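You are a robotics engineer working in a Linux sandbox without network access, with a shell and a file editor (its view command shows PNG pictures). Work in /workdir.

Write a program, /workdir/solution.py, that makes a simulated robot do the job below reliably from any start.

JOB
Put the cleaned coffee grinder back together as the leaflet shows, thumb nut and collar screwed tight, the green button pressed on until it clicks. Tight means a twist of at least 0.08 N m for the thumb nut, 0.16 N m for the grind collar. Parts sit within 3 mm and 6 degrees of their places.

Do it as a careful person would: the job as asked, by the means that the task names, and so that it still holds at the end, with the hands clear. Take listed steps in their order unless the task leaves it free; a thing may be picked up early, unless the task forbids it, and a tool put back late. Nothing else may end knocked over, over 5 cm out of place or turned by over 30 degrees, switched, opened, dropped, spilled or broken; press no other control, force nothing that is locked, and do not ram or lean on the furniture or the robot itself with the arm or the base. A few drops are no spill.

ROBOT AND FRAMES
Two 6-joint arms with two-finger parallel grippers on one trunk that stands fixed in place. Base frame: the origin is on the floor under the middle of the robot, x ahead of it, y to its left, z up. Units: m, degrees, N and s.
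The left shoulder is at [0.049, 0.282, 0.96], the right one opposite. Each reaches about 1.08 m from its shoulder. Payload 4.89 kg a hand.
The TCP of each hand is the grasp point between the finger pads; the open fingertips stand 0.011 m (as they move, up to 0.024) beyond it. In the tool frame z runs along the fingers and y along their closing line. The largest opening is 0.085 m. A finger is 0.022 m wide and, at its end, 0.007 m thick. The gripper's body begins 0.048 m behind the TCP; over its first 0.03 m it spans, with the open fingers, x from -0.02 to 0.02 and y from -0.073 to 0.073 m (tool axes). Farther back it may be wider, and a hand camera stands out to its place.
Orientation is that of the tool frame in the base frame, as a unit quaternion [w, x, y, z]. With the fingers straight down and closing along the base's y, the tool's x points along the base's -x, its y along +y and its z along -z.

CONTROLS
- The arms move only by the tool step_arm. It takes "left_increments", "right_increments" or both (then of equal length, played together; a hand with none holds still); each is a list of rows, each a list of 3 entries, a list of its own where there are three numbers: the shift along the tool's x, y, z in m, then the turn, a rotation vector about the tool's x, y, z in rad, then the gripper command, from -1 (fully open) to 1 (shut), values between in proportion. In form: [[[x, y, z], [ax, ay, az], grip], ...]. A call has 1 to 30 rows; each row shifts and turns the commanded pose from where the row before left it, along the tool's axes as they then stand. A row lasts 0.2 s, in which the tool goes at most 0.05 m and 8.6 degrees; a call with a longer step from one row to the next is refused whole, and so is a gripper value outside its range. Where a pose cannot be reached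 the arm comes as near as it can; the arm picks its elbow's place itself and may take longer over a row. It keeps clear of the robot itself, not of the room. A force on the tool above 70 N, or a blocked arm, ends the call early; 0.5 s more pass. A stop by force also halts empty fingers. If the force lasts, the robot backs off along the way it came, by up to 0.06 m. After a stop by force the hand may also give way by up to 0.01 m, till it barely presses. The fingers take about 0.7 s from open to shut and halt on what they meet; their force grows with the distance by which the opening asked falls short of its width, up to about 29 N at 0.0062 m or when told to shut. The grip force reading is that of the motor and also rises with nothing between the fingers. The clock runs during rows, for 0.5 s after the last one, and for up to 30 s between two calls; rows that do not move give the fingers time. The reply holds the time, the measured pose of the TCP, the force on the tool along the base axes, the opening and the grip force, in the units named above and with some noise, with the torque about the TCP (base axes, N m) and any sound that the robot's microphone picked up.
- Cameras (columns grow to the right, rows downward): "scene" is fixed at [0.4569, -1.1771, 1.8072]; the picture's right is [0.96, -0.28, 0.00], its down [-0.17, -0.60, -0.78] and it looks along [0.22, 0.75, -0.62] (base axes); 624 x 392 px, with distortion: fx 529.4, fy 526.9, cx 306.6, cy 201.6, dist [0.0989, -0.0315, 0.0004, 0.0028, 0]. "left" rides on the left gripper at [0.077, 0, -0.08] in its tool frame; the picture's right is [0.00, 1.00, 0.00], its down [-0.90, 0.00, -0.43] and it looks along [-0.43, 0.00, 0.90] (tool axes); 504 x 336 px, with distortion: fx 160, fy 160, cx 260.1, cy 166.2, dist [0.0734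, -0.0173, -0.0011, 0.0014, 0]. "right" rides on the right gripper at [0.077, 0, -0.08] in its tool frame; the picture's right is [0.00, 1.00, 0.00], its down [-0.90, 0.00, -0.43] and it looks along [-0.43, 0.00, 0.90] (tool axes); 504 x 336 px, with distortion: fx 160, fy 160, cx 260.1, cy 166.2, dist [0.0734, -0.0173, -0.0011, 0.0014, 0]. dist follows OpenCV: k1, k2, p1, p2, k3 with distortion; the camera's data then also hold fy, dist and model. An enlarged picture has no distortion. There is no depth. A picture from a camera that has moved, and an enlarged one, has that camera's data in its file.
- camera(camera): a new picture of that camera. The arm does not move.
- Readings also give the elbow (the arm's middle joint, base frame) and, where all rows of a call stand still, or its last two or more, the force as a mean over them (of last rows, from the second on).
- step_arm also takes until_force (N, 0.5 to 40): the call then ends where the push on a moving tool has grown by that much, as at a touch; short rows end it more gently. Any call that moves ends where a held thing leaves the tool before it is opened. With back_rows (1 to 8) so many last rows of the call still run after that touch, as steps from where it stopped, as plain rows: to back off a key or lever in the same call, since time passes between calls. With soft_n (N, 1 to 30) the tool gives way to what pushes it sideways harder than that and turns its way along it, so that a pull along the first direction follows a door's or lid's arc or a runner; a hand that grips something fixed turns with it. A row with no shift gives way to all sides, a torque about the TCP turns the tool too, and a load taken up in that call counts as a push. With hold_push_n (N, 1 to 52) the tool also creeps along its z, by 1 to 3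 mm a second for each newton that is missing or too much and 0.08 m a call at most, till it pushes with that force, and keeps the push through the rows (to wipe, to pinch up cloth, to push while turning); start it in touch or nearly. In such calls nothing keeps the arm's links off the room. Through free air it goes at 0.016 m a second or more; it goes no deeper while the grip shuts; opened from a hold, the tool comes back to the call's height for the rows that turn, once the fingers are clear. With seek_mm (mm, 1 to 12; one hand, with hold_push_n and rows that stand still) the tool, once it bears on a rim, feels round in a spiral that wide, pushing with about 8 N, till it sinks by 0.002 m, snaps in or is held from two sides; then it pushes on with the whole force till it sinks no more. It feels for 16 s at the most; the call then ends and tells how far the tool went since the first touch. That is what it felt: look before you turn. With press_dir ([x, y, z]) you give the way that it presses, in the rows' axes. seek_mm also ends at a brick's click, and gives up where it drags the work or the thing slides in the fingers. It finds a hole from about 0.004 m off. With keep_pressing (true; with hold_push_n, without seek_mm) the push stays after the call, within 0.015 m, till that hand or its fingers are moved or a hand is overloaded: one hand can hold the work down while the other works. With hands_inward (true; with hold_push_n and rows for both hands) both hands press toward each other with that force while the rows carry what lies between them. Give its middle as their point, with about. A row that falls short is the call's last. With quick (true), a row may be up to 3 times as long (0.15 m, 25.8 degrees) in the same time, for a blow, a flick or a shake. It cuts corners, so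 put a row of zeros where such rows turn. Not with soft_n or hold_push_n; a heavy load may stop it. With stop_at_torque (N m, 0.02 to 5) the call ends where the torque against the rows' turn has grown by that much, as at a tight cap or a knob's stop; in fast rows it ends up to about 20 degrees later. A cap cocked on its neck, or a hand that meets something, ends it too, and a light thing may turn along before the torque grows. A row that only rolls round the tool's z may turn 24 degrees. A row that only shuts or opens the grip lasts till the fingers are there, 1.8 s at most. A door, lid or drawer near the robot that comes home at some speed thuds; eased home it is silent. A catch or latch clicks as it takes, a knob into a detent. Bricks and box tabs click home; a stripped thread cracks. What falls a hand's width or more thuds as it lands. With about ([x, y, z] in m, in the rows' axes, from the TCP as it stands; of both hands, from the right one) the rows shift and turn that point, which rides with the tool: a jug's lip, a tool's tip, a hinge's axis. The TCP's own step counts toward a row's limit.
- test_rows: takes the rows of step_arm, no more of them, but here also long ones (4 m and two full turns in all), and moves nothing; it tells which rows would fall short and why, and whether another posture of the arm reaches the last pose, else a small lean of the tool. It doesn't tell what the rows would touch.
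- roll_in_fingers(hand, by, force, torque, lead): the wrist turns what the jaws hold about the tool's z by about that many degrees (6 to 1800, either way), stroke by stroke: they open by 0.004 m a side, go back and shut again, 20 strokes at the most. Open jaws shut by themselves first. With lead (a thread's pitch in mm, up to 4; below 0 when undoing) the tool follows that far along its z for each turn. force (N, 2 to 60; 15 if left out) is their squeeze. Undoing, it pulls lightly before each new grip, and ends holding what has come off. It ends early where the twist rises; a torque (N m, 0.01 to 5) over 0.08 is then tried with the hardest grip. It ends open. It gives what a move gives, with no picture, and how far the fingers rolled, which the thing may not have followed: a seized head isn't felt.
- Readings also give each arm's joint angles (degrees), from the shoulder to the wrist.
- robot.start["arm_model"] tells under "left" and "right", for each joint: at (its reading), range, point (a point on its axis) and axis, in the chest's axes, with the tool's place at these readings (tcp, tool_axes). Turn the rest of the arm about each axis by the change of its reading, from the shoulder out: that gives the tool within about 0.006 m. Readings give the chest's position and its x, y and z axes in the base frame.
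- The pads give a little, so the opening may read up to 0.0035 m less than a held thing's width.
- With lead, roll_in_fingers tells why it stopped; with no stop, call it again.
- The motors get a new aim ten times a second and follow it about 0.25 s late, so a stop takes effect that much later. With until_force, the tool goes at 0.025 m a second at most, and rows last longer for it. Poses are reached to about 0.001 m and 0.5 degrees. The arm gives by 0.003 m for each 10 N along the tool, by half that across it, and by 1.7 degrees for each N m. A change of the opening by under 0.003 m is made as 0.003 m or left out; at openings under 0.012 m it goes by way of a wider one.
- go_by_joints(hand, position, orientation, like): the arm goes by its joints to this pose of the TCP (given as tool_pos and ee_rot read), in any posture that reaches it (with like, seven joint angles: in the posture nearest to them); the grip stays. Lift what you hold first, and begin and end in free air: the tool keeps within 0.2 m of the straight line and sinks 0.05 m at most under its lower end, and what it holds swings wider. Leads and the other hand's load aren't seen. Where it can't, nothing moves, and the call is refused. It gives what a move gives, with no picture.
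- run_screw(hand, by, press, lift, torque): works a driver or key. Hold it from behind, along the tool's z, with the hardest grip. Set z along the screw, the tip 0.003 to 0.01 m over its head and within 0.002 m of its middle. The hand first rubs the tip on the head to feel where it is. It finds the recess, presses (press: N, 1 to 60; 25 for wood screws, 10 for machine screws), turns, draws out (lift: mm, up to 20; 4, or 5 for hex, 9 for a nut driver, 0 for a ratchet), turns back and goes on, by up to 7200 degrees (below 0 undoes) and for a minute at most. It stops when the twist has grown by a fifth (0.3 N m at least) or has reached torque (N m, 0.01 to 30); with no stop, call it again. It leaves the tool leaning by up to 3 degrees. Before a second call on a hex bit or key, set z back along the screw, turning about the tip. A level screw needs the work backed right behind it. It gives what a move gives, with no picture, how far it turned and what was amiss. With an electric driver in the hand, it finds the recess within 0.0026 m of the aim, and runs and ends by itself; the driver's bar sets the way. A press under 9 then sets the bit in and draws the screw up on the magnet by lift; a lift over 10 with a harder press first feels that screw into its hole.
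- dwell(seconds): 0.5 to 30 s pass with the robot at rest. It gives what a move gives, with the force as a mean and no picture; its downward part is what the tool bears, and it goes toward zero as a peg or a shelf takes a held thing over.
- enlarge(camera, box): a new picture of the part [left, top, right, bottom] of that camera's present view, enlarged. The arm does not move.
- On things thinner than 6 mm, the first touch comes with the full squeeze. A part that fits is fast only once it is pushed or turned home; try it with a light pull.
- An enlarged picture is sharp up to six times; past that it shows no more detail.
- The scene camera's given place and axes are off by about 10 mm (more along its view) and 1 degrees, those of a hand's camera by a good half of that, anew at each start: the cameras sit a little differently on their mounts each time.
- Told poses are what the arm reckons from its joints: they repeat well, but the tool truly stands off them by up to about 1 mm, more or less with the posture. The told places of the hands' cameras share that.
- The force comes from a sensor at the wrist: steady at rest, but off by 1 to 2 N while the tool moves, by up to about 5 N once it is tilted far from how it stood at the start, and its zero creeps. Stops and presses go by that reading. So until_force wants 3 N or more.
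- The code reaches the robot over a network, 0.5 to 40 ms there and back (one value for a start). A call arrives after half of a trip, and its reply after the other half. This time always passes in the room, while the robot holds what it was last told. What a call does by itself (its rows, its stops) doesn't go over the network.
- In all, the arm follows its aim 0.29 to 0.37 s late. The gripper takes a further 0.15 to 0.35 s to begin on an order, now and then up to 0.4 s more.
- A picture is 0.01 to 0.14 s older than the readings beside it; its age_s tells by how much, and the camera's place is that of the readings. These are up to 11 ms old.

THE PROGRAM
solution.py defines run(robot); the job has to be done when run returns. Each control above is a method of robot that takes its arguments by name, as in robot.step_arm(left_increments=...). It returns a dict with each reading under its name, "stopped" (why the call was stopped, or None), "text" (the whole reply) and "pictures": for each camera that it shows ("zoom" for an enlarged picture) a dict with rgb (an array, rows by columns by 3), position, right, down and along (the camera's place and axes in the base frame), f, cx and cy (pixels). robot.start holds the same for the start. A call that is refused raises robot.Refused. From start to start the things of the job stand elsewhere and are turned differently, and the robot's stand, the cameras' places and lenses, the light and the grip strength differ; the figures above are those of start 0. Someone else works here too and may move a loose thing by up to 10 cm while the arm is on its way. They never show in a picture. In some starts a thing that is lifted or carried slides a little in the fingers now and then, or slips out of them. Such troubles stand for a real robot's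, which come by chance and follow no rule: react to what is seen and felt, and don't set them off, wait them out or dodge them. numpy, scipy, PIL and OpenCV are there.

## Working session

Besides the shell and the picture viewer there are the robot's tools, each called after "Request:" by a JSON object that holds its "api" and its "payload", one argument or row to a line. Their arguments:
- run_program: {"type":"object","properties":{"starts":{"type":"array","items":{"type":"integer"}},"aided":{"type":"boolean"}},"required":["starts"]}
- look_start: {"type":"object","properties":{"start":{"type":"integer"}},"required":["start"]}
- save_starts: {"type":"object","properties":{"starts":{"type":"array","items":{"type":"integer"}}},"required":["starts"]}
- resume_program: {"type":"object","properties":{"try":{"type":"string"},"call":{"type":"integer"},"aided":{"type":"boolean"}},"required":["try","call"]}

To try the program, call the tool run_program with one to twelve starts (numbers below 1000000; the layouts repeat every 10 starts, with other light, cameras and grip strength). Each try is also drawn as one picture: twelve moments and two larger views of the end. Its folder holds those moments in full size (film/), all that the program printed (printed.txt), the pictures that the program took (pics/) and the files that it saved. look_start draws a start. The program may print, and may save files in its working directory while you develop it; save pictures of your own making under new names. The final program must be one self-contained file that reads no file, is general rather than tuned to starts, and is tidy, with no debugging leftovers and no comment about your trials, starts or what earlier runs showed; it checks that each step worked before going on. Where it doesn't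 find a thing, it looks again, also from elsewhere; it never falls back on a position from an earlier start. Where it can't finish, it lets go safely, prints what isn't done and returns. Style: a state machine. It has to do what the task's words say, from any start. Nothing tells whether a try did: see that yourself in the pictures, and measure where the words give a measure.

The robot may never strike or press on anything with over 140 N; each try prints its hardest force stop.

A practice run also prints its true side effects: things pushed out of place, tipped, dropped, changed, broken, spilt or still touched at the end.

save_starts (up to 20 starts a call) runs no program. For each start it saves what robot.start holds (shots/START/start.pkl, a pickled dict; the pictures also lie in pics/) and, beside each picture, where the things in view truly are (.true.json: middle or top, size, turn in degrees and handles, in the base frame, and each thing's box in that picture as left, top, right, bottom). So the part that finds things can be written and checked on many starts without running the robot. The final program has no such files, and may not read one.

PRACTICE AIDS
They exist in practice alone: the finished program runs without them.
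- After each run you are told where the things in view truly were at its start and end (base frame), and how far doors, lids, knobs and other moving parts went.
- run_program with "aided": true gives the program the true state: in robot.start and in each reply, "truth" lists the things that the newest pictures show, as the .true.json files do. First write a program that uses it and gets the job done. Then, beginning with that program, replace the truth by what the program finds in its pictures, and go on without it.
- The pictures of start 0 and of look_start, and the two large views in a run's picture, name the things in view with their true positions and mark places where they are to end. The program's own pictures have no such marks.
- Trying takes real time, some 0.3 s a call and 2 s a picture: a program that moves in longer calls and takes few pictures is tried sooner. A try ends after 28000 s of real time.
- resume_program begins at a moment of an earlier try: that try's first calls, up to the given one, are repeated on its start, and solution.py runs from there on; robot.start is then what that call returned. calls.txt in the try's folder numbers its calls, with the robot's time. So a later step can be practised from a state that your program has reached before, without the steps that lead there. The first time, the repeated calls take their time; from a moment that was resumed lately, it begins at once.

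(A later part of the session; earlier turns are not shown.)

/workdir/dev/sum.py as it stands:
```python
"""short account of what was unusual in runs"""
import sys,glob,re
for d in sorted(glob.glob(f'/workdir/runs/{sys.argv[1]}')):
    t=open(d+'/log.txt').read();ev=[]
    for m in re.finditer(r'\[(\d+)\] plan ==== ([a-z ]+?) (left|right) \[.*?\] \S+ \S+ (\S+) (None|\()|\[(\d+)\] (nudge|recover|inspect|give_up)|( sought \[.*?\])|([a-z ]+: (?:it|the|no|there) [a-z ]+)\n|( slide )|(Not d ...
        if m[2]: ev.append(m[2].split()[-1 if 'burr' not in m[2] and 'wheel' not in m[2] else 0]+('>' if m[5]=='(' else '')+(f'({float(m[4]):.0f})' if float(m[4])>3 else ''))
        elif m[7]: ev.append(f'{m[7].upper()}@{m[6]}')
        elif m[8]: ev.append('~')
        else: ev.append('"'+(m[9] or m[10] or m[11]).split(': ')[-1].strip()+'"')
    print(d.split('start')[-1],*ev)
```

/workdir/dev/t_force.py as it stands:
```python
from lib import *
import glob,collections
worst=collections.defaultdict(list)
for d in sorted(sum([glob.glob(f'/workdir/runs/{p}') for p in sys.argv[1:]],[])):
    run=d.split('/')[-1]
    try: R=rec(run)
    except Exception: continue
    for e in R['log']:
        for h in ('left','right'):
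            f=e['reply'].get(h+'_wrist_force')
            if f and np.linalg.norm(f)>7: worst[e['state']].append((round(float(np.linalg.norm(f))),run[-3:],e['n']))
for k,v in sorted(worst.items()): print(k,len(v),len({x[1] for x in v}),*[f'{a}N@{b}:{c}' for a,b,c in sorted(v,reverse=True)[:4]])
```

Request:
{"api": "run_program", "payload": {
  "starts": [190,191,192,193,194,195,196,197,198,199,172,177],
  "aided": true
}}

```text
start 190: the program ran to its end; ended at 761 s after 396 calls; force stops 0; side effects: none; picture: runs/071_start190/film.png
truly, at the start (base frame, m): grinder body middle [0.762, -0.008, 0.917], turned 81.0 degrees; paddle wheel middle [0.906, 0.119, 0.828], turned 94.0 degrees; cone burr middle [0.662, 0.183, 0.831], turned -159.0 degrees; ring burr middle [0.879, 0.443, 0.835], turned 49.0 degrees; gasket middle [0.847, 0.344, 0.827], turned -137.0 degrees; bean hopper middle [0.751, -0.294, 0.864], turned 88.0 degrees; finger guard middle [0.908, 0.214, 0.849], turned 73.0 degrees; hopper lid middle [0.81, -0.542, 0.836], turned -64.0 degrees; grounds cup middle [0.968, 0.05, 0.857], turned -6.0 degrees; thumb nut middle [0.837, -0.399, 0.829], turned 148.0 degrees; grind collar middle [0.7, 0.387, 0.847], turned -159.0 degrees; start button middle [0.758, 0.159, 0.829], turned 58.0 degrees
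truly, at the end (base frame, m): grinder body middle [0.762, -0.008, 0.917], turned 81.0 degrees; paddle wheel middle [0.723, -0.001, 0.978], turned 94.0 degrees; cone burr middle [0.723, -0.002, 0.993], turned -165.0 degrees; ring burr middle [0.723, -0.001, 0.993], turned 81.0 degrees; gasket middle [0.723, -0.002, 1.006], turned -142.0 degrees; bean hopper middle [0.722, -0.001, 1.054], turned 87.0 degrees; finger guard middle [0.723, -0.001, 1.046], turned 71.0 degrees; hopper lid middle [0.722, 0.0, 1.104], turned -66.0 degrees; grounds cup middle [0.807, -0.016, 0.871], turned 52.0 degrees; grind collar middle [0.723, -0.002, 0.997], turned -159.0 degrees; start button middle [0.851, 0.031, 0.844], turned 57.0 degrees
truly, parts that move: top plan drawer slides from 0 (shut) to 306 (open) mm: 0 at the start, 0 to 0 on the way, 0 at the end; top workshop drawer slides from 0 (shut) to 306 (open) mm: 0 at the start, 0 to 0 on the way, 0 at the end; third plan drawer slides from 0 (shut) to 306 (open) mm: 0 at the start, 0 to 0 on the way, 0 at the end; third workshop drawer slides from 0 (shut) to 306 (open) mm: 0 at the start, 0 to 0 on the way, 0 at the end; top guest drawer slides from 0 (shut) to 306 (open) mm: 0 at the start, 0 to 0 on the way, 0 at the end; third guest drawer slides from 0 (shut) to 306 (open) mm: 0 at the start, 0 to 0 on the way, 0 at the end; top spare drawer slides from 0 (shut) to 306 (open) mm: 0 at the start, 0 to 0 on the way, 0 at the end
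last finish:hopper lid calls 396 time 760.7 cpu 55

start 191: the program ran to its end; ended at 1252 s after 720 calls; force stops 0; side effects: none; picture: runs/071_start191/film.png
truly, at the start (base frame, m): grinder body middle [0.789, -0.059, 0.917], turned -92.0 degrees; paddle wheel middle [0.82, 0.122, 0.828], turned -105.0 degrees; cone burr middle [0.684, 0.214, 0.831], turned 55.0 degrees; ring burr middle [0.744, 0.42, 0.835], turned 85.0 degrees; gasket middle [0.901, 0.197, 0.827], turned -33.0 degrees; bean hopper middle [0.731, -0.256, 0.864], turned 176.0 degrees; finger guard middle [0.996, 0.195, 0.849], turned 63.0 degrees; hopper lid middle [0.705, -0.476, 0.836], turned 166.0 degrees; grounds cup middle [0.964, 0.103, 0.857], turned -73.0 degrees; thumb nut middle [0.765, -0.368, 0.829], turned 34.0 degrees; grind collar middle [0.77, 0.286, 0.847], turned -44.0 degrees; start button middle [0.863, 0.32, 0.829], turned -4.0 degrees
truly, at the end (base frame, m): grinder body middle [0.789, -0.059, 0.917], turned -92.0 degrees; paddle wheel middle [0.829, -0.06, 0.978], turned -83.0 degrees; cone burr middle [0.829, -0.06, 0.993], turned 50.0 degrees; ring burr middle [0.829, -0.061, 0.993], turned 87.0 degrees; gasket middle [0.829, -0.06, 1.006], turned -35.0 degrees; bean hopper middle [0.829, -0.061, 1.054], turned 175.0 degrees; finger guard middle [0.83, -0.061, 1.046], turned 60.0 degrees; hopper lid middle [0.829, -0.061, 1.104], turned 163.0 degrees; grounds cup middle [0.744, -0.058, 0.871], turned -75.0 degrees; grind collar middle [0.829, -0.06, 0.997], turned -42.0 degrees; start button middle [0.706, -0.107, 0.844], turned -6.0 degrees
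truly, parts that move: top workshop drawer slides from 0 (shut) to 306 (open) mm: 0 at the start, 0 to 0 on the way, 0 at the end; top plan drawer slides from 0 (shut) to 306 (open) mm: 0 at the start, 0 to 0 on the way, 0 at the end; third workshop drawer slides from 0 (shut) to 306 (open) mm: 0 at the start, 0 to 0 on the way, 0 at the end; top guest drawer slides from 0 (shut) to 306 (open) mm: 0 at the start, 0 to 0 on the way, 0 at the end; third plan drawer slides from 0 (shut) to 306 (open) mm: 0 at the start, 0 to 0 on the way, 0 at the end; third guest drawer slides from 0 (shut) to 306 (open) mm: 0 at the start, 0 to 0 on the way, 0 at the end; top spare drawer slides from 0 (shut) to 306 (open) mm: 0 at the start, 0 to 0 on the way, 0 at the end
last finish:hopper lid calls 720 time 1252.5 cpu 66

start 192: the program ran to its end; ended at 980 s after 507 calls; force stops 0; side effects: none; picture: runs/071_start192/film.png
truly, at the start (base frame, m): grinder body middle [0.82, -0.048, 0.917], turned -95.0 degrees; paddle wheel middle [0.73, 0.1, 0.828], turned 35.0 degrees; cone burr middle [0.805, 0.068, 0.831], turned -111.0 degrees; ring burr middle [0.876, 0.087, 0.835], turned -9.0 degrees; gasket middle [0.994, 0.011, 0.827], turned -77.0 degrees; bean hopper middle [0.711, -0.205, 0.864], turned -74.0 degrees; finger guard middle [0.746, 0.324, 0.849], turned -161.0 degrees; hopper lid middle [0.642, -0.528, 0.836], turned 164.0 degrees; grounds cup middle [1.001, 0.223, 0.857], turned -166.0 degrees; thumb nut middle [0.753, -0.358, 0.829], turned 104.0 degrees; grind collar middle [0.825, 0.235, 0.847], turned 112.0 degrees; start button middle [0.901, 0.177, 0.829], turned 84.0 degrees
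truly, at the end (base frame, m): grinder body middle [0.82, -0.048, 0.917], turned -95.0 degrees; paddle wheel middle [0.859, -0.052, 0.978], turned 33.0 degrees; cone burr middle [0.86, -0.052, 0.993], turned -109.0 degrees; ring burr middle [0.86, -0.052, 0.993], turned 83.0 degrees; gasket middle [0.86, -0.052, 1.006], turned -77.0 degrees; bean hopper middle [0.86, -0.053, 1.054], turned -72.0 degrees; finger guard middle [0.859, -0.052, 1.046], turned -155.0 degrees; hopper lid middle [0.86, -0.053, 1.104], turned 165.0 degrees; grounds cup middle [0.775, -0.045, 0.871], turned -171.0 degrees; thumb nut middle [0.86, -0.052, 1.009], turned 107.0 degrees; grind collar middle [0.86, -0.052, 0.997], turned 118.0 degrees; start button middle [0.734, -0.093, 0.844], turned 87.0 degrees
truly, parts that move: top workshop drawer slides from 0 (shut) to 306 (open) mm: 0 at the start, 0 to 0 on the way, 0 at the end; top plan drawer slides from 0 (shut) to 306 (open) mm: 0 at the start, 0 to 0 on the way, 0 at the end; third workshop drawer slides from 0 (shut) to 306 (open) mm: 0 at the start, 0 to 0 on the way, 0 at the end; third plan drawer slides from 0 (shut) to 306 (open) mm: 0 at the start, 0 to 0 on the way, 0 at the end; top guest drawer slides from 0 (shut) to 306 (open) mm: 0 at the start, 0 to 0 on the way, 0 at the end; third guest drawer slides from 0 (shut) to 306 (open) mm: 0 at the start, 0 to 0 on the way, 0 at the end; top spare drawer slides from 0 (shut) to 306 (open) mm: 0 at the start, 0 to 0 on the way, 0 at the end
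last finish:hopper lid calls 507 time 979.5 cpu 76

start 193: the program ran to its end; ended at 883 s after 454 calls; force stops 0; side effects: none; picture: runs/071_start193/film.png
truly, at the start (base frame, m): grinder body middle [0.736, -0.103, 0.917], turned -98.0 degrees; paddle wheel middle [0.943, -0.124, 0.828], turned -55.0 degrees; cone burr middle [0.801, 0.029, 0.831], turned -63.0 degrees; ring burr middle [0.92, 0.197, 0.835], turned 102.0 degrees; gasket middle [0.771, 0.264, 0.827], turned -87.0 degrees; bean hopper middle [0.674, -0.278, 0.864], turned -85.0 degrees; finger guard middle [0.936, 0.083, 0.849], turned 27.0 degrees; hopper lid middle [0.62, -0.617, 0.836], turned 76.0 degrees; grounds cup middle [0.905, 0.333, 0.857], turned -126.0 degrees; thumb nut middle [0.626, -0.383, 0.829], turned 29.0 degrees; grind collar middle [0.652, 0.098, 0.847], turned -73.0 degrees; start button middle [0.728, 0.167, 0.829], turned 28.0 degrees
truly, at the end (base frame, m): grinder body middle [0.736, -0.103, 0.917], turned -98.0 degrees; paddle wheel middle [0.775, -0.108, 0.978], turned -57.0 degrees; cone burr middle [0.775, -0.108, 0.993], turned -27.0 degrees; ring burr middle [0.775, -0.108, 0.993], turned 84.0 degrees; gasket middle [0.775, -0.107, 1.006], turned -88.0 degrees; bean hopper middle [0.776, -0.109, 1.054], turned -87.0 degrees; finger guard middle [0.776, -0.109, 1.046], turned 26.0 degrees; hopper lid middle [0.776, -0.107, 1.104], turned 76.0 degrees; grounds cup middle [0.691, -0.096, 0.871], turned -141.0 degrees; grind collar middle [0.775, -0.108, 0.997], turned -71.0 degrees; start button middle [0.648, -0.143, 0.844], turned 27.0 degrees
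truly, parts that move: top workshop drawer slides from 0 (shut) to 306 (open) mm: 0 at the start, 0 to 0 on the way, 0 at the end; top plan drawer slides from 0 (shut) to 306 (open) mm: 0 at the start, 0 to 0 on the way, 0 at the end; third workshop drawer slides from 0 (shut) to 306 (open) mm: 0 at the start, 0 to 0 on the way, 0 at the end; third plan drawer slides from 0 (shut) to 306 (open) mm: 0 at the start, 0 to 0 on the way, 0 at the end; top guest drawer slides from 0 (shut) to 306 (open) mm: 0 at the start, 0 to 0 on the way, 0 at the end; third guest drawer slides from 0 (shut) to 306 (open) mm: 0 at the start, 0 to 0 on the way, 0 at the end
last finish:hopper lid calls 454 time 883.3 cpu 57

start 194: the program ran to its end; ended at 760 s after 407 calls; force stops 0; side effects: none; picture: runs/071_start194/film.png
truly, at the start (base frame, m): grinder body middle [0.793, 0.203, 0.917], turned -82.0 degrees; paddle wheel middle [0.98, 0.251, 0.828], turned 77.0 degrees; cone burr middle [0.732, 0.579, 0.831], turned -163.0 degrees; ring burr middle [0.598, 0.583, 0.835], turned -4.0 degrees; gasket middle [0.637, 0.33, 0.827], turned -74.0 degrees; bean hopper middle [0.736, 0.014, 0.864], turned -65.0 degrees; finger guard middle [0.733, 0.345, 0.849], turned 144.0 degrees; hopper lid middle [0.77, -0.127, 0.836], turned -72.0 degrees; grounds cup middle [0.683, 0.436, 0.857], turned -57.0 degrees; thumb nut middle [0.861, -0.207, 0.829], turned -106.0 degrees; grind collar middle [0.848, 0.365, 0.847], turned 49.0 degrees; start button middle [0.776, 0.495, 0.829], turned 120.0 degrees
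truly, at the end (base frame, m): grinder body middle [0.793, 0.203, 0.917], turned -82.0 degrees; paddle wheel middle [0.832, 0.208, 0.978], turned 74.0 degrees; cone burr middle [0.833, 0.209, 0.993], turned -165.0 degrees; ring burr middle [0.833, 0.209, 0.993], turned -80.0 degrees; gasket middle [0.832, 0.209, 1.006], turned -76.0 degrees; bean hopper middle [0.833, 0.209, 1.054], turned -64.0 degrees; finger guard middle [0.834, 0.209, 1.046], turned 145.0 degrees; hopper lid middle [0.834, 0.209, 1.104], turned -63.0 degrees; grounds cup middle [0.748, 0.196, 0.871], turned -72.0 degrees; thumb nut middle [0.833, 0.208, 1.009], turned -106.0 degrees; grind collar middle [0.833, 0.208, 0.997], turned 52.0 degrees; start button middle [0.72, 0.14, 0.844], turned 121.0 degrees
truly, parts that move: top workshop drawer slides from 0 (shut) to 306 (open) mm: 0 at the start, 0 to 0 on the way, 0 at the end; top plan drawer slides from 0 (shut) to 306 (open) mm: 0 at the start, 0 to 0 on the way, 0 at the end; third workshop drawer slides from 0 (shut) to 306 (open) mm: 0 at the start, 0 to 0 on the way, 0 at the end; third plan drawer slides from 0 (shut) to 306 (open) mm: 0 at the start, 0 to 0 on the way, 0 at the end; top guest drawer slides from 0 (shut) to 306 (open) mm: 0 at the start, 0 to 0 on the way, 0 at the end; third guest drawer slides from 0 (shut) to 306 (open) mm: 0 at the start, 0 to 0 on the way, 0 at the end; top spare drawer slides from 0 (shut) to 306 (open) mm: 0 at the start, 0 to 0 on the way, 0 at the end
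last finish:hopper lid calls 407 time 760.3 cpu 49

start 195: the program ran to its end; ended at 806 s after 429 calls; force stops 0; side effects: none; picture: runs/071_start195/film.png
truly, at the start (base frame, m): grinder body middle [0.795, -0.243, 0.917], turned 82.0 degrees; paddle wheel middle [0.843, 0.034, 0.828], turned 123.0 degrees; cone burr middle [0.806, 0.219, 0.831], turned 40.0 degrees; ring burr middle [0.823, -0.085, 0.835], turned 165.0 degrees; gasket middle [1.014, -0.002, 0.827], turned -164.0 degrees; bean hopper middle [0.677, -0.461, 0.864], turned 69.0 degrees; finger guard middle [0.727, 0.148, 0.849], turned 75.0 degrees; hopper lid middle [0.627, -0.636, 0.836], turned 177.0 degrees; grounds cup middle [0.907, -0.099, 0.857], turned 96.0 degrees; thumb nut middle [0.662, -0.198, 0.829], turned -79.0 degrees; grind collar middle [0.984, 0.194, 0.847], turned -129.0 degrees; start button middle [0.846, -0.033, 0.829], turned -164.0 degrees
truly, at the end (base frame, m): grinder body middle [0.795, -0.243, 0.917], turned 82.0 degrees; paddle wheel middle [0.755, -0.237, 0.978], turned 123.0 degrees; cone burr middle [0.756, -0.238, 0.993], turned 46.0 degrees; ring burr middle [0.756, -0.237, 0.993], turned 81.0 degrees; gasket middle [0.755, -0.236, 1.006], turned 174.0 degrees; bean hopper middle [0.756, -0.238, 1.054], turned 69.0 degrees; finger guard middle [0.756, -0.237, 1.046], turned 75.0 degrees; hopper lid middle [0.756, -0.237, 1.104], turned 172.0 degrees; grounds cup middle [0.84, -0.249, 0.871], turned -145.0 degrees; thumb nut middle [0.756, -0.237, 1.009], turned -81.0 degrees; grind collar middle [0.756, -0.237, 0.997], turned -128.0 degrees; start button middle [0.882, -0.202, 0.844], turned -118.0 degrees
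truly, parts that move: top plan drawer slides from 0 (shut) to 306 (open) mm: 0 at the start, 0 to 0 on the way, 0 at the end; top workshop drawer slides from 0 (shut) to 306 (open) mm: 0 at the start, 0 to 0 on the way, 0 at the end; third plan drawer slides from 0 (shut) to 306 (open) mm: 0 at the start, 0 to 0 on the way, 0 at the end; third workshop drawer slides from 0 (shut) to 306 (open) mm: 0 at the start, 0 to 0 on the way, 0 at the end; top guest drawer slides from 0 (shut) to 306 (open) mm: 0 at the start, 0 to 0 on the way, 0 at the end; third guest drawer slides from 0 (shut) to 306 (open) mm: 0 at the start, 0 to 0 on the way, 0 at the end
last finish:hopper lid calls 429 time 805.6 cpu 63

start 196: the program ran to its end; ended at 860 s after 447 calls; force stops 0; side effects: none; picture: runs/071_start196/film.png
truly, at the start (base frame, m): grinder body middle [0.797, 0.066, 0.917], turned -66.0 degrees; paddle wheel middle [0.969, 0.019, 0.828], turned 29.0 degrees; cone burr middle [0.967, 0.297, 0.831], turned 85.0 degrees; ring burr middle [0.741, 0.369, 0.835], turned 162.0 degrees; gasket middle [0.827, 0.416, 0.827], turned 29.0 degrees; bean hopper middle [0.735, -0.186, 0.864], turned -103.0 degrees; finger guard middle [0.916, 0.439, 0.849], turned -167.0 degrees; hopper lid middle [0.772, -0.511, 0.836], turned -72.0 degrees; grounds cup middle [0.849, 0.29, 0.857], turned 43.0 degrees; thumb nut middle [0.67, -0.088, 0.829], turned -66.0 degrees; grind collar middle [0.968, 0.15, 0.847], turned 94.0 degrees; start button middle [0.647, 0.012, 0.829], turned -134.0 degrees
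truly, at the end (base frame, m): grinder body middle [0.779, 0.078, 0.917], turned -63.0 degrees; paddle wheel middle [0.815, 0.097, 0.978], turned 27.0 degrees; cone burr middle [0.815, 0.097, 0.993], turned 86.0 degrees; ring burr middle [0.815, 0.097, 0.993], turned 119.0 degrees; gasket middle [0.815, 0.096, 1.006], turned 27.0 degrees; bean hopper middle [0.815, 0.097, 1.054], turned -106.0 degrees; finger guard middle [0.815, 0.097, 1.046], turned -154.0 degrees; hopper lid middle [0.815, 0.097, 1.104], turned -74.0 degrees; grounds cup middle [0.739, 0.057, 0.871], turned 40.0 degrees; thumb nut middle [0.815, 0.097, 1.009], turned -67.0 degrees; grind collar middle [0.815, 0.097, 0.997], turned 95.0 degrees; start button middle [0.73, -0.005, 0.844], turned -137.0 degrees
truly, parts that move: top plan drawer slides from 0 (shut) to 306 (open) mm: 0 at the start, 0 to 0 on the way, 0 at the end; third plan drawer slides from 0 (shut) to 306 (open) mm: 0 at the start, 0 to 0 on the way, 0 at the end; top guest drawer slides from 0 (shut) to 306 (open) mm: 0 at the start, 0 to 0 on the way, 0 at the end; top workshop drawer slides from 0 (shut) to 306 (open) mm: 0 at the start, 0 to 0 on the way, 0 at the end; third workshop drawer slides from 0 (shut) to 306 (open) mm: 0 at the start, 0 to 0 on the way, 0 at the end; top spare drawer slides from 0 (shut) to 306 (open) mm: 0 at the start, 0 to 0 on the way, 0 at the end; third guest drawer slides from 0 (shut) to 306 (open) mm: 0 at the start, 0 to 0 on the way, 0 at the end
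last finish:hopper lid calls 447 time 860.0 cpu 69

start 197: the program ran to its end; ended at 871 s after 469 calls; force stops 0; side effects: none; picture: runs/071_start197/film.png
truly, at the start (base frame, m): grinder body middle [0.818, -0.096, 0.917], turned -81.0 degrees; paddle wheel middle [0.744, 0.237, 0.828], turned -22.0 degrees; cone burr middle [0.714, 0.014, 0.831], turned 72.0 degrees; ring burr middle [0.78, 0.114, 0.835], turned -18.0 degrees; gasket middle [1.005, 0.001, 0.827], turned 114.0 degrees; bean hopper middle [0.758, -0.268, 0.864], turned -18.0 degrees; finger guard middle [0.902, 0.345, 0.849], turned -34.0 degrees; hopper lid middle [0.836, -0.596, 0.836], turned -16.0 degrees; grounds cup middle [0.959, 0.13, 0.857], turned 103.0 degrees; thumb nut middle [0.819, -0.395, 0.829], turned -174.0 degrees; grind collar middle [0.749, 0.347, 0.847], turned -131.0 degrees; start button middle [0.719, 0.167, 0.829], turned 24.0 degrees
truly, at the end (base frame, m): grinder body middle [0.818, -0.096, 0.917], turned -80.0 degrees; paddle wheel middle [0.857, -0.089, 0.978], turned -20.0 degrees; cone burr middle [0.857, -0.089, 0.993], turned 65.0 degrees; ring burr middle [0.857, -0.089, 0.993], turned -80.0 degrees; gasket middle [0.857, -0.089, 1.006], turned 100.0 degrees; bean hopper middle [0.857, -0.09, 1.054], turned -3.0 degrees; finger guard middle [0.857, -0.09, 1.046], turned -31.0 degrees; hopper lid middle [0.857, -0.09, 1.104], turned -14.0 degrees; grounds cup middle [0.773, -0.102, 0.871], turned 112.0 degrees; grind collar middle [0.857, -0.089, 0.997], turned -126.0 degrees; start button middle [0.747, -0.161, 0.844], turned 26.0 degrees
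truly, parts that move: top workshop drawer slides from 0 (shut) to 306 (open) mm: 0 at the start, 0 to 0 on the way, 0 at the end; top plan drawer slides from 0 (shut) to 306 (open) mm: 0 at the start, 0 to 0 on the way, 0 at the end; third workshop drawer slides from 0 (shut) to 306 (open) mm: 0 at the start, 0 to 0 on the way, 0 at the end; third plan drawer slides from 0 (shut) to 306 (open) mm: 0 at the start, 0 to 0 on the way, 0 at the end; top guest drawer slides from 0 (shut) to 306 (open) mm: 0 at the start, 0 to 0 on the way, 0 at the end; third guest drawer slides from 0 (shut) to 306 (open) mm: 0 at the start, 0 to 0 on the way, 0 at the end; top spare drawer slides from 0 (shut) to 306 (open) mm: 0 at the start, 0 to 0 on the way, 0 at the end
last finish:hopper lid calls 469 time 871.3 cpu 55

start 198: the program ran to its end; ended at 762 s after 408 calls; force stops 0; side effects: none; picture: runs/071_start198/film.png
truly, at the start (base frame, m): grinder body middle [0.809, 0.144, 0.917], turned 96.0 degrees; paddle wheel middle [0.74, 0.367, 0.828], turned 87.0 degrees; cone burr middle [0.718, 0.494, 0.831], turned -156.0 degrees; ring burr middle [0.859, 0.337, 0.835], turned 136.0 degrees; gasket middle [0.809, 0.595, 0.827], turned 151.0 degrees; bean hopper middle [0.765, -0.041, 0.864], turned -73.0 degrees; finger guard middle [0.756, 0.274, 0.849], turned -124.0 degrees; hopper lid middle [0.752, -0.259, 0.836], turned 72.0 degrees; grounds cup middle [1.018, 0.26, 0.857], turned 5.0 degrees; thumb nut middle [0.775, -0.144, 0.829], turned -30.0 degrees; grind collar middle [0.803, 0.48, 0.847], turned -19.0 degrees; start button middle [0.952, 0.391, 0.829], turned -126.0 degrees
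truly, at the end (base frame, m): grinder body middle [0.809, 0.144, 0.917], turned 96.0 degrees; paddle wheel middle [0.77, 0.14, 0.978], turned 86.0 degrees; cone burr middle [0.77, 0.14, 0.993], turned -161.0 degrees; ring burr middle [0.77, 0.14, 0.993], turned 95.0 degrees; gasket middle [0.77, 0.14, 1.006], turned 146.0 degrees; bean hopper middle [0.77, 0.14, 1.054], turned -74.0 degrees; finger guard middle [0.771, 0.14, 1.046], turned -125.0 degrees; hopper lid middle [0.771, 0.14, 1.104], turned 70.0 degrees; grounds cup middle [0.855, 0.148, 0.871], turned -68.0 degrees; grind collar middle [0.77, 0.14, 0.997], turned -17.0 degrees; start button middle [0.884, 0.204, 0.844], turned -165.0 degrees
truly, parts that move: top workshop drawer slides from 0 (shut) to 306 (open) mm: 0 at the start, 0 to 0 on the way, 0 at the end; top plan drawer slides from 0 (shut) to 306 (open) mm: 0 at the start, 0 to 0 on the way, 0 at the end; third plan drawer slides from 0 (shut) to 306 (open) mm: 0 at the start, 0 to 0 on the way, 0 at the end; third workshop drawer slides from 0 (shut) to 306 (open) mm: 0 at the start, 0 to 0 on the way, 0 at the end; top guest drawer slides from 0 (shut) to 306 (open) mm: 0 at the start, 0 to 0 on the way, 0 at the end; third guest drawer slides from 0 (shut) to 306 (open) mm: 0 at the start, 0 to 0 on the way, 0 at the end
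last finish:hopper lid calls 408 time 762.5 cpu 54

start 199: the program ran to its end; ended at 844 s after 453 calls; force stops 0; side effects: none; picture: runs/071_start199/film.png
truly, at the start (base frame, m): grinder body middle [0.864, 0.03, 0.917], turned 59.0 degrees; paddle wheel middle [0.645, 0.296, 0.828], turned -55.0 degrees; cone burr middle [0.717, 0.486, 0.831], turned -46.0 degrees; ring burr middle [0.726, 0.236, 0.835], turned 75.0 degrees; gasket middle [0.851, 0.297, 0.827], turned 149.0 degrees; bean hopper middle [0.703, -0.193, 0.864], turned 165.0 degrees; finger guard middle [0.802, 0.373, 0.849], turned 90.0 degrees; hopper lid middle [0.698, -0.476, 0.836], turned -121.0 degrees; grounds cup middle [0.867, 0.196, 0.857], turned 35.0 degrees; thumb nut middle [0.683, -0.318, 0.829], turned -105.0 degrees; grind collar middle [0.956, 0.346, 0.847], turned 174.0 degrees; start button middle [0.661, 0.105, 0.829], turned 74.0 degrees
truly, at the end (base frame, m): grinder body middle [0.809, 0.051, 0.917], turned 35.0 degrees; paddle wheel middle [0.786, 0.084, 0.978], turned -54.0 degrees; cone burr middle [0.787, 0.084, 0.993], turned -47.0 degrees; ring burr middle [0.786, 0.084, 0.993], turned 33.0 degrees; gasket middle [0.786, 0.084, 1.006], turned 145.0 degrees; bean hopper middle [0.786, 0.084, 1.054], turned 162.0 degrees; finger guard middle [0.786, 0.084, 1.046], turned 87.0 degrees; hopper lid middle [0.786, 0.084, 1.104], turned -112.0 degrees; grounds cup middle [0.835, 0.013, 0.871], turned 33.0 degrees; grind collar middle [0.786, 0.084, 0.997], turned 174.0 degrees; start button middle [0.899, 0.015, 0.844], turned 72.0 degrees
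truly, parts that move: top plan drawer slides from 0 (shut) to 306 (open) mm: 0 at the start, 0 to 0 on the way, 0 at the end; third plan drawer slides from 0 (shut) to 306 (open) mm: 0 at the start, 0 to 0 on the way, 0 at the end; top workshop drawer slides from 0 (shut) to 306 (open) mm: 0 at the start, 0 to 0 on the way, 0 at the end; top guest drawer slides from 0 (shut) to 306 (open) mm: 0 at the start, 0 to 0 on the way, 0 at the end; third workshop drawer slides from 0 (shut) to 306 (open) mm: 0 at the start, 0 to 0 on the way, 0 at the end; third guest drawer slides from 0 (shut) to 306 (open) mm: 0 at the start, 0 to 0 on the way, 0 at the end; top spare drawer slides from 0 (shut) to 306 (open) mm: 0 at the start, 0 to 0 on the way, 0 at the end
last finish:hopper lid calls 453 time 843.6 cpu 77

start 172: the program ran to its end; ended at 908 s after 489 calls; force stops 0; side effects: none; picture: runs/071_start172/film.png
truly, at the start (base frame, m): grinder body middle [0.82, -0.048, 0.917], turned -95.0 degrees; paddle wheel middle [0.73, 0.1, 0.828], turned 35.0 degrees; cone burr middle [0.805, 0.068, 0.831], turned -111.0 degrees; ring burr middle [0.876, 0.087, 0.835], turned -9.0 degrees; gasket middle [0.994, 0.011, 0.827], turned -77.0 degrees; bean hopper middle [0.711, -0.205, 0.864], turned -74.0 degrees; finger guard middle [0.746, 0.324, 0.849], turned -161.0 degrees; hopper lid middle [0.642, -0.528, 0.836], turned 164.0 degrees; grounds cup middle [1.001, 0.223, 0.857], turned -166.0 degrees; thumb nut middle [0.753, -0.358, 0.829], turned 104.0 degrees; grind collar middle [0.825, 0.235, 0.847], turned 112.0 degrees; start button middle [0.901, 0.177, 0.829], turned 84.0 degrees
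truly, at the end (base frame, m): grinder body middle [0.82, -0.048, 0.917], turned -95.0 degrees; bean hopper middle [0.859, -0.051, 1.054], turned -71.0 degrees; finger guard middle [0.859, -0.051, 1.046], turned -157.0 degrees; hopper lid middle [0.859, -0.052, 1.104], turned 106.0 degrees; grounds cup middle [0.775, -0.044, 0.871], turned -171.0 degrees; grind collar middle [0.86, -0.052, 0.997], turned 117.0 degrees; start button middle [0.735, -0.093, 0.844], turned 87.0 degrees
truly, parts that move: top workshop drawer slides from 0 (shut) to 306 (open) mm: 0 at the start, 0 to 0 on the way, 0 at the end; top plan drawer slides from 0 (shut) to 306 (open) mm: 0 at the start, 0 to 0 on the way, 0 at the end; third workshop drawer slides from 0 (shut) to 306 (open) mm: 0 at the start, 0 to 0 on the way, 0 at the end; third plan drawer slides from 0 (shut) to 306 (open) mm: 0 at the start, 0 to 0 on the way, 0 at the end; top guest drawer slides from 0 (shut) to 306 (open) mm: 0 at the start, 0 to 0 on the way, 0 at the end; third guest drawer slides from 0 (shut) to 306 (open) mm: 0 at the start, 0 to 0 on the way, 0 at the end; top spare drawer slides from 0 (shut) to 306 (open) mm: 0 at the start, 0 to 0 on the way, 0 at the end
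last finish:hopper lid calls 489 time 908.1 cpu 66

start 177: the program ran to its end; ended at 939 s after 499 calls; force stops 0; side effects: none; picture: runs/071_start177/film.png
truly, at the start (base frame, m): grinder body middle [0.818, -0.096, 0.917], turned -81.0 degrees; paddle wheel middle [0.744, 0.236, 0.828], turned -22.0 degrees; cone burr middle [0.714, 0.014, 0.831], turned 72.0 degrees; ring burr middle [0.78, 0.114, 0.835], turned -18.0 degrees; gasket middle [1.005, 0.001, 0.827], turned 114.0 degrees; bean hopper middle [0.758, -0.268, 0.864], turned -18.0 degrees; finger guard middle [0.902, 0.344, 0.849], turned -34.0 degrees; hopper lid middle [0.836, -0.596, 0.836], turned -16.0 degrees; grounds cup middle [0.959, 0.13, 0.857], turned 103.0 degrees; thumb nut middle [0.819, -0.395, 0.829], turned -174.0 degrees; grind collar middle [0.749, 0.347, 0.847], turned -131.0 degrees; start button middle [0.719, 0.167, 0.829], turned 24.0 degrees
truly, at the end (base frame, m): grinder body middle [0.818, -0.096, 0.917], turned -80.0 degrees; paddle wheel middle [0.857, -0.089, 0.978], turned -20.0 degrees; cone burr middle [0.857, -0.09, 0.993], turned 65.0 degrees; ring burr middle [0.857, -0.09, 0.993], turned -82.0 degrees; gasket middle [0.857, -0.09, 1.006], turned 106.0 degrees; bean hopper middle [0.858, -0.09, 1.054], turned -15.0 degrees; finger guard middle [0.858, -0.089, 1.046], turned -32.0 degrees; hopper lid middle [0.858, -0.09, 1.104], turned -14.0 degrees; grounds cup middle [0.773, -0.103, 0.871], turned 106.0 degrees; grind collar middle [0.857, -0.089, 0.997], turned -128.0 degrees; start button middle [0.747, -0.161, 0.844], turned 26.0 degrees
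truly, parts that move: top workshop drawer slides from 0 (shut) to 306 (open) mm: 0 at the start, 0 to 0 on the way, 0 at the end; top plan drawer slides from 0 (shut) to 306 (open) mm: 0 at the start, 0 to 0 on the way, 0 at the end; third workshop drawer slides from 0 (shut) to 306 (open) mm: 0 at the start, 0 to 0 on the way, 0 at the end; third plan drawer slides from 0 (shut) to 306 (open) mm: 0 at the start, 0 to 0 on the way, 0 at the end; top guest drawer slides from 0 (shut) to 306 (open) mm: 0 at the start, 0 to 0 on the way, 0 at the end; third guest drawer slides from 0 (shut) to 306 (open) mm: 0 at the start, 0 to 0 on the way, 0 at the end; top spare drawer slides from 0 (shut) to 306 (open) mm: 0 at the start, 0 to 0 on the way, 0 at the end
last finish:hopper lid calls 499 time 939.1 cpu 67
```

```bash
cd /workdir && ls && cat dev/build.sh && python3 dev/sum.py '071_*' | cut -c1-220 | head -80
```

```text
__pycache__
dev
keep
pics
runs
shots
solution.py
src
start0
#!/bin/sh
# build.sh [extra files...]: solution.py = src/*.py + extras; with no extras the #D lines are stripped (final build)
cd /workdir
if [ $# -eq 0 ]; then cat src/*.py | grep -v '#D$' > solution.py; else cat src/*.py "$@" > solution.py; fi
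python3 -m py_compile solution.py && wc -l solution.py
172 button cup paddle cone nut ring ~ gasket(4) collar hopper guard>(6) guard lid "it slipped out of the fingers" RECOVER@437 INSPECT@457 lid "put together"
177 button cup paddle cone nut ring gasket NUDGE@309 collar hopper hopper guard>(6) guard lid "put together"
190 button ~ cup(7) paddle cone nut ring gasket collar hopper guard lid "put together"
191 button cup paddle cone nut ring ~ gasket NUDGE@556 collar hopper guard>(7) guard ~ lid "put together"
192 button cup paddle cone nut ring gasket(4) NUDGE@307 NUDGE@322 collar collar hopper guard>(6) guard lid "put together"
193 button cup paddle cone nut ring ring ring ring ~ ~ ~ ~ ~ gasket collar hopper guard(3) lid "put together"
194 button cup paddle ~ cone nut ring gasket collar hopper guard lid "put together"
195 button cup paddle cone nut INSPECT@133 INSPECT@157 nut ~ ring gasket(3) collar hopper guard lid "put together"
196 "slide" button cup paddle(4) paddle(4) ~ cone nut ring ~ gasket collar hopper guard lid "put together"
197 button cup paddle cone nut ring gasket collar hopper hopper ~ guard>(6) guard ~ lid "put together"
198 button cup(6) paddle cone nut ring gasket collar hopper guard lid "put together"
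199 "slide" button cup>(5) cup paddle cone nut ring ring ~ gasket collar hopper guard lid "put together"
```

```bash
cd /workdir/dev && python3 t_force.py '071_*' | cut -c1-200 | head -40; wc -l ../src/*
```

```text
grasp:gasket 1 1 7N@177:289
make_room: 4 2 13N@199:38 12N@196:38 11N@199:37 11N@196:37
press:green button 19 12 30N@172:57 29N@199:97 29N@198:57 28N@194:67
screw:grind collar 12 3 10N@197:342 9N@197:354 9N@197:350 9N@193:368
screw:thumb nut 6 4 8N@196:212 8N@177:232 7N@197:177 7N@193:187
seat:ring burr 1 1 9N@196:300
   149 ../src/10_base.py
   129 ../src/20_solids.py
   241 ../src/25_parts.py
   183 ../src/30_vision.py
   245 ../src/35_find.py
   491 ../src/40_plan.py
   121 ../src/50_arm.py
   632 ../src/60_job.py
  2191 total
```

```bash
cd /workdir && ls runs | tail -15; d=$(ls -d runs/071_*191*); echo $d; ls $d; grep -n -i "roll\|torque" $d/calls.txt | cut -c1-200 | head -60; wc -l $d/calls.txt $d/printed.txt
```

```text
069_start188
069_start189
070_start187
071_start172
071_start177
071_start190
071_start191
071_start192
071_start193
071_start194
071_start195
071_start196
071_start197
071_start198
071_start199
runs/071_start191
calls.txt
film
film.png
log.txt
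pics
printed.txt
rec.pkl
solution.py
  720 runs/071_start191/calls.txt
    1 runs/071_start191/printed.txt
  721 total
```

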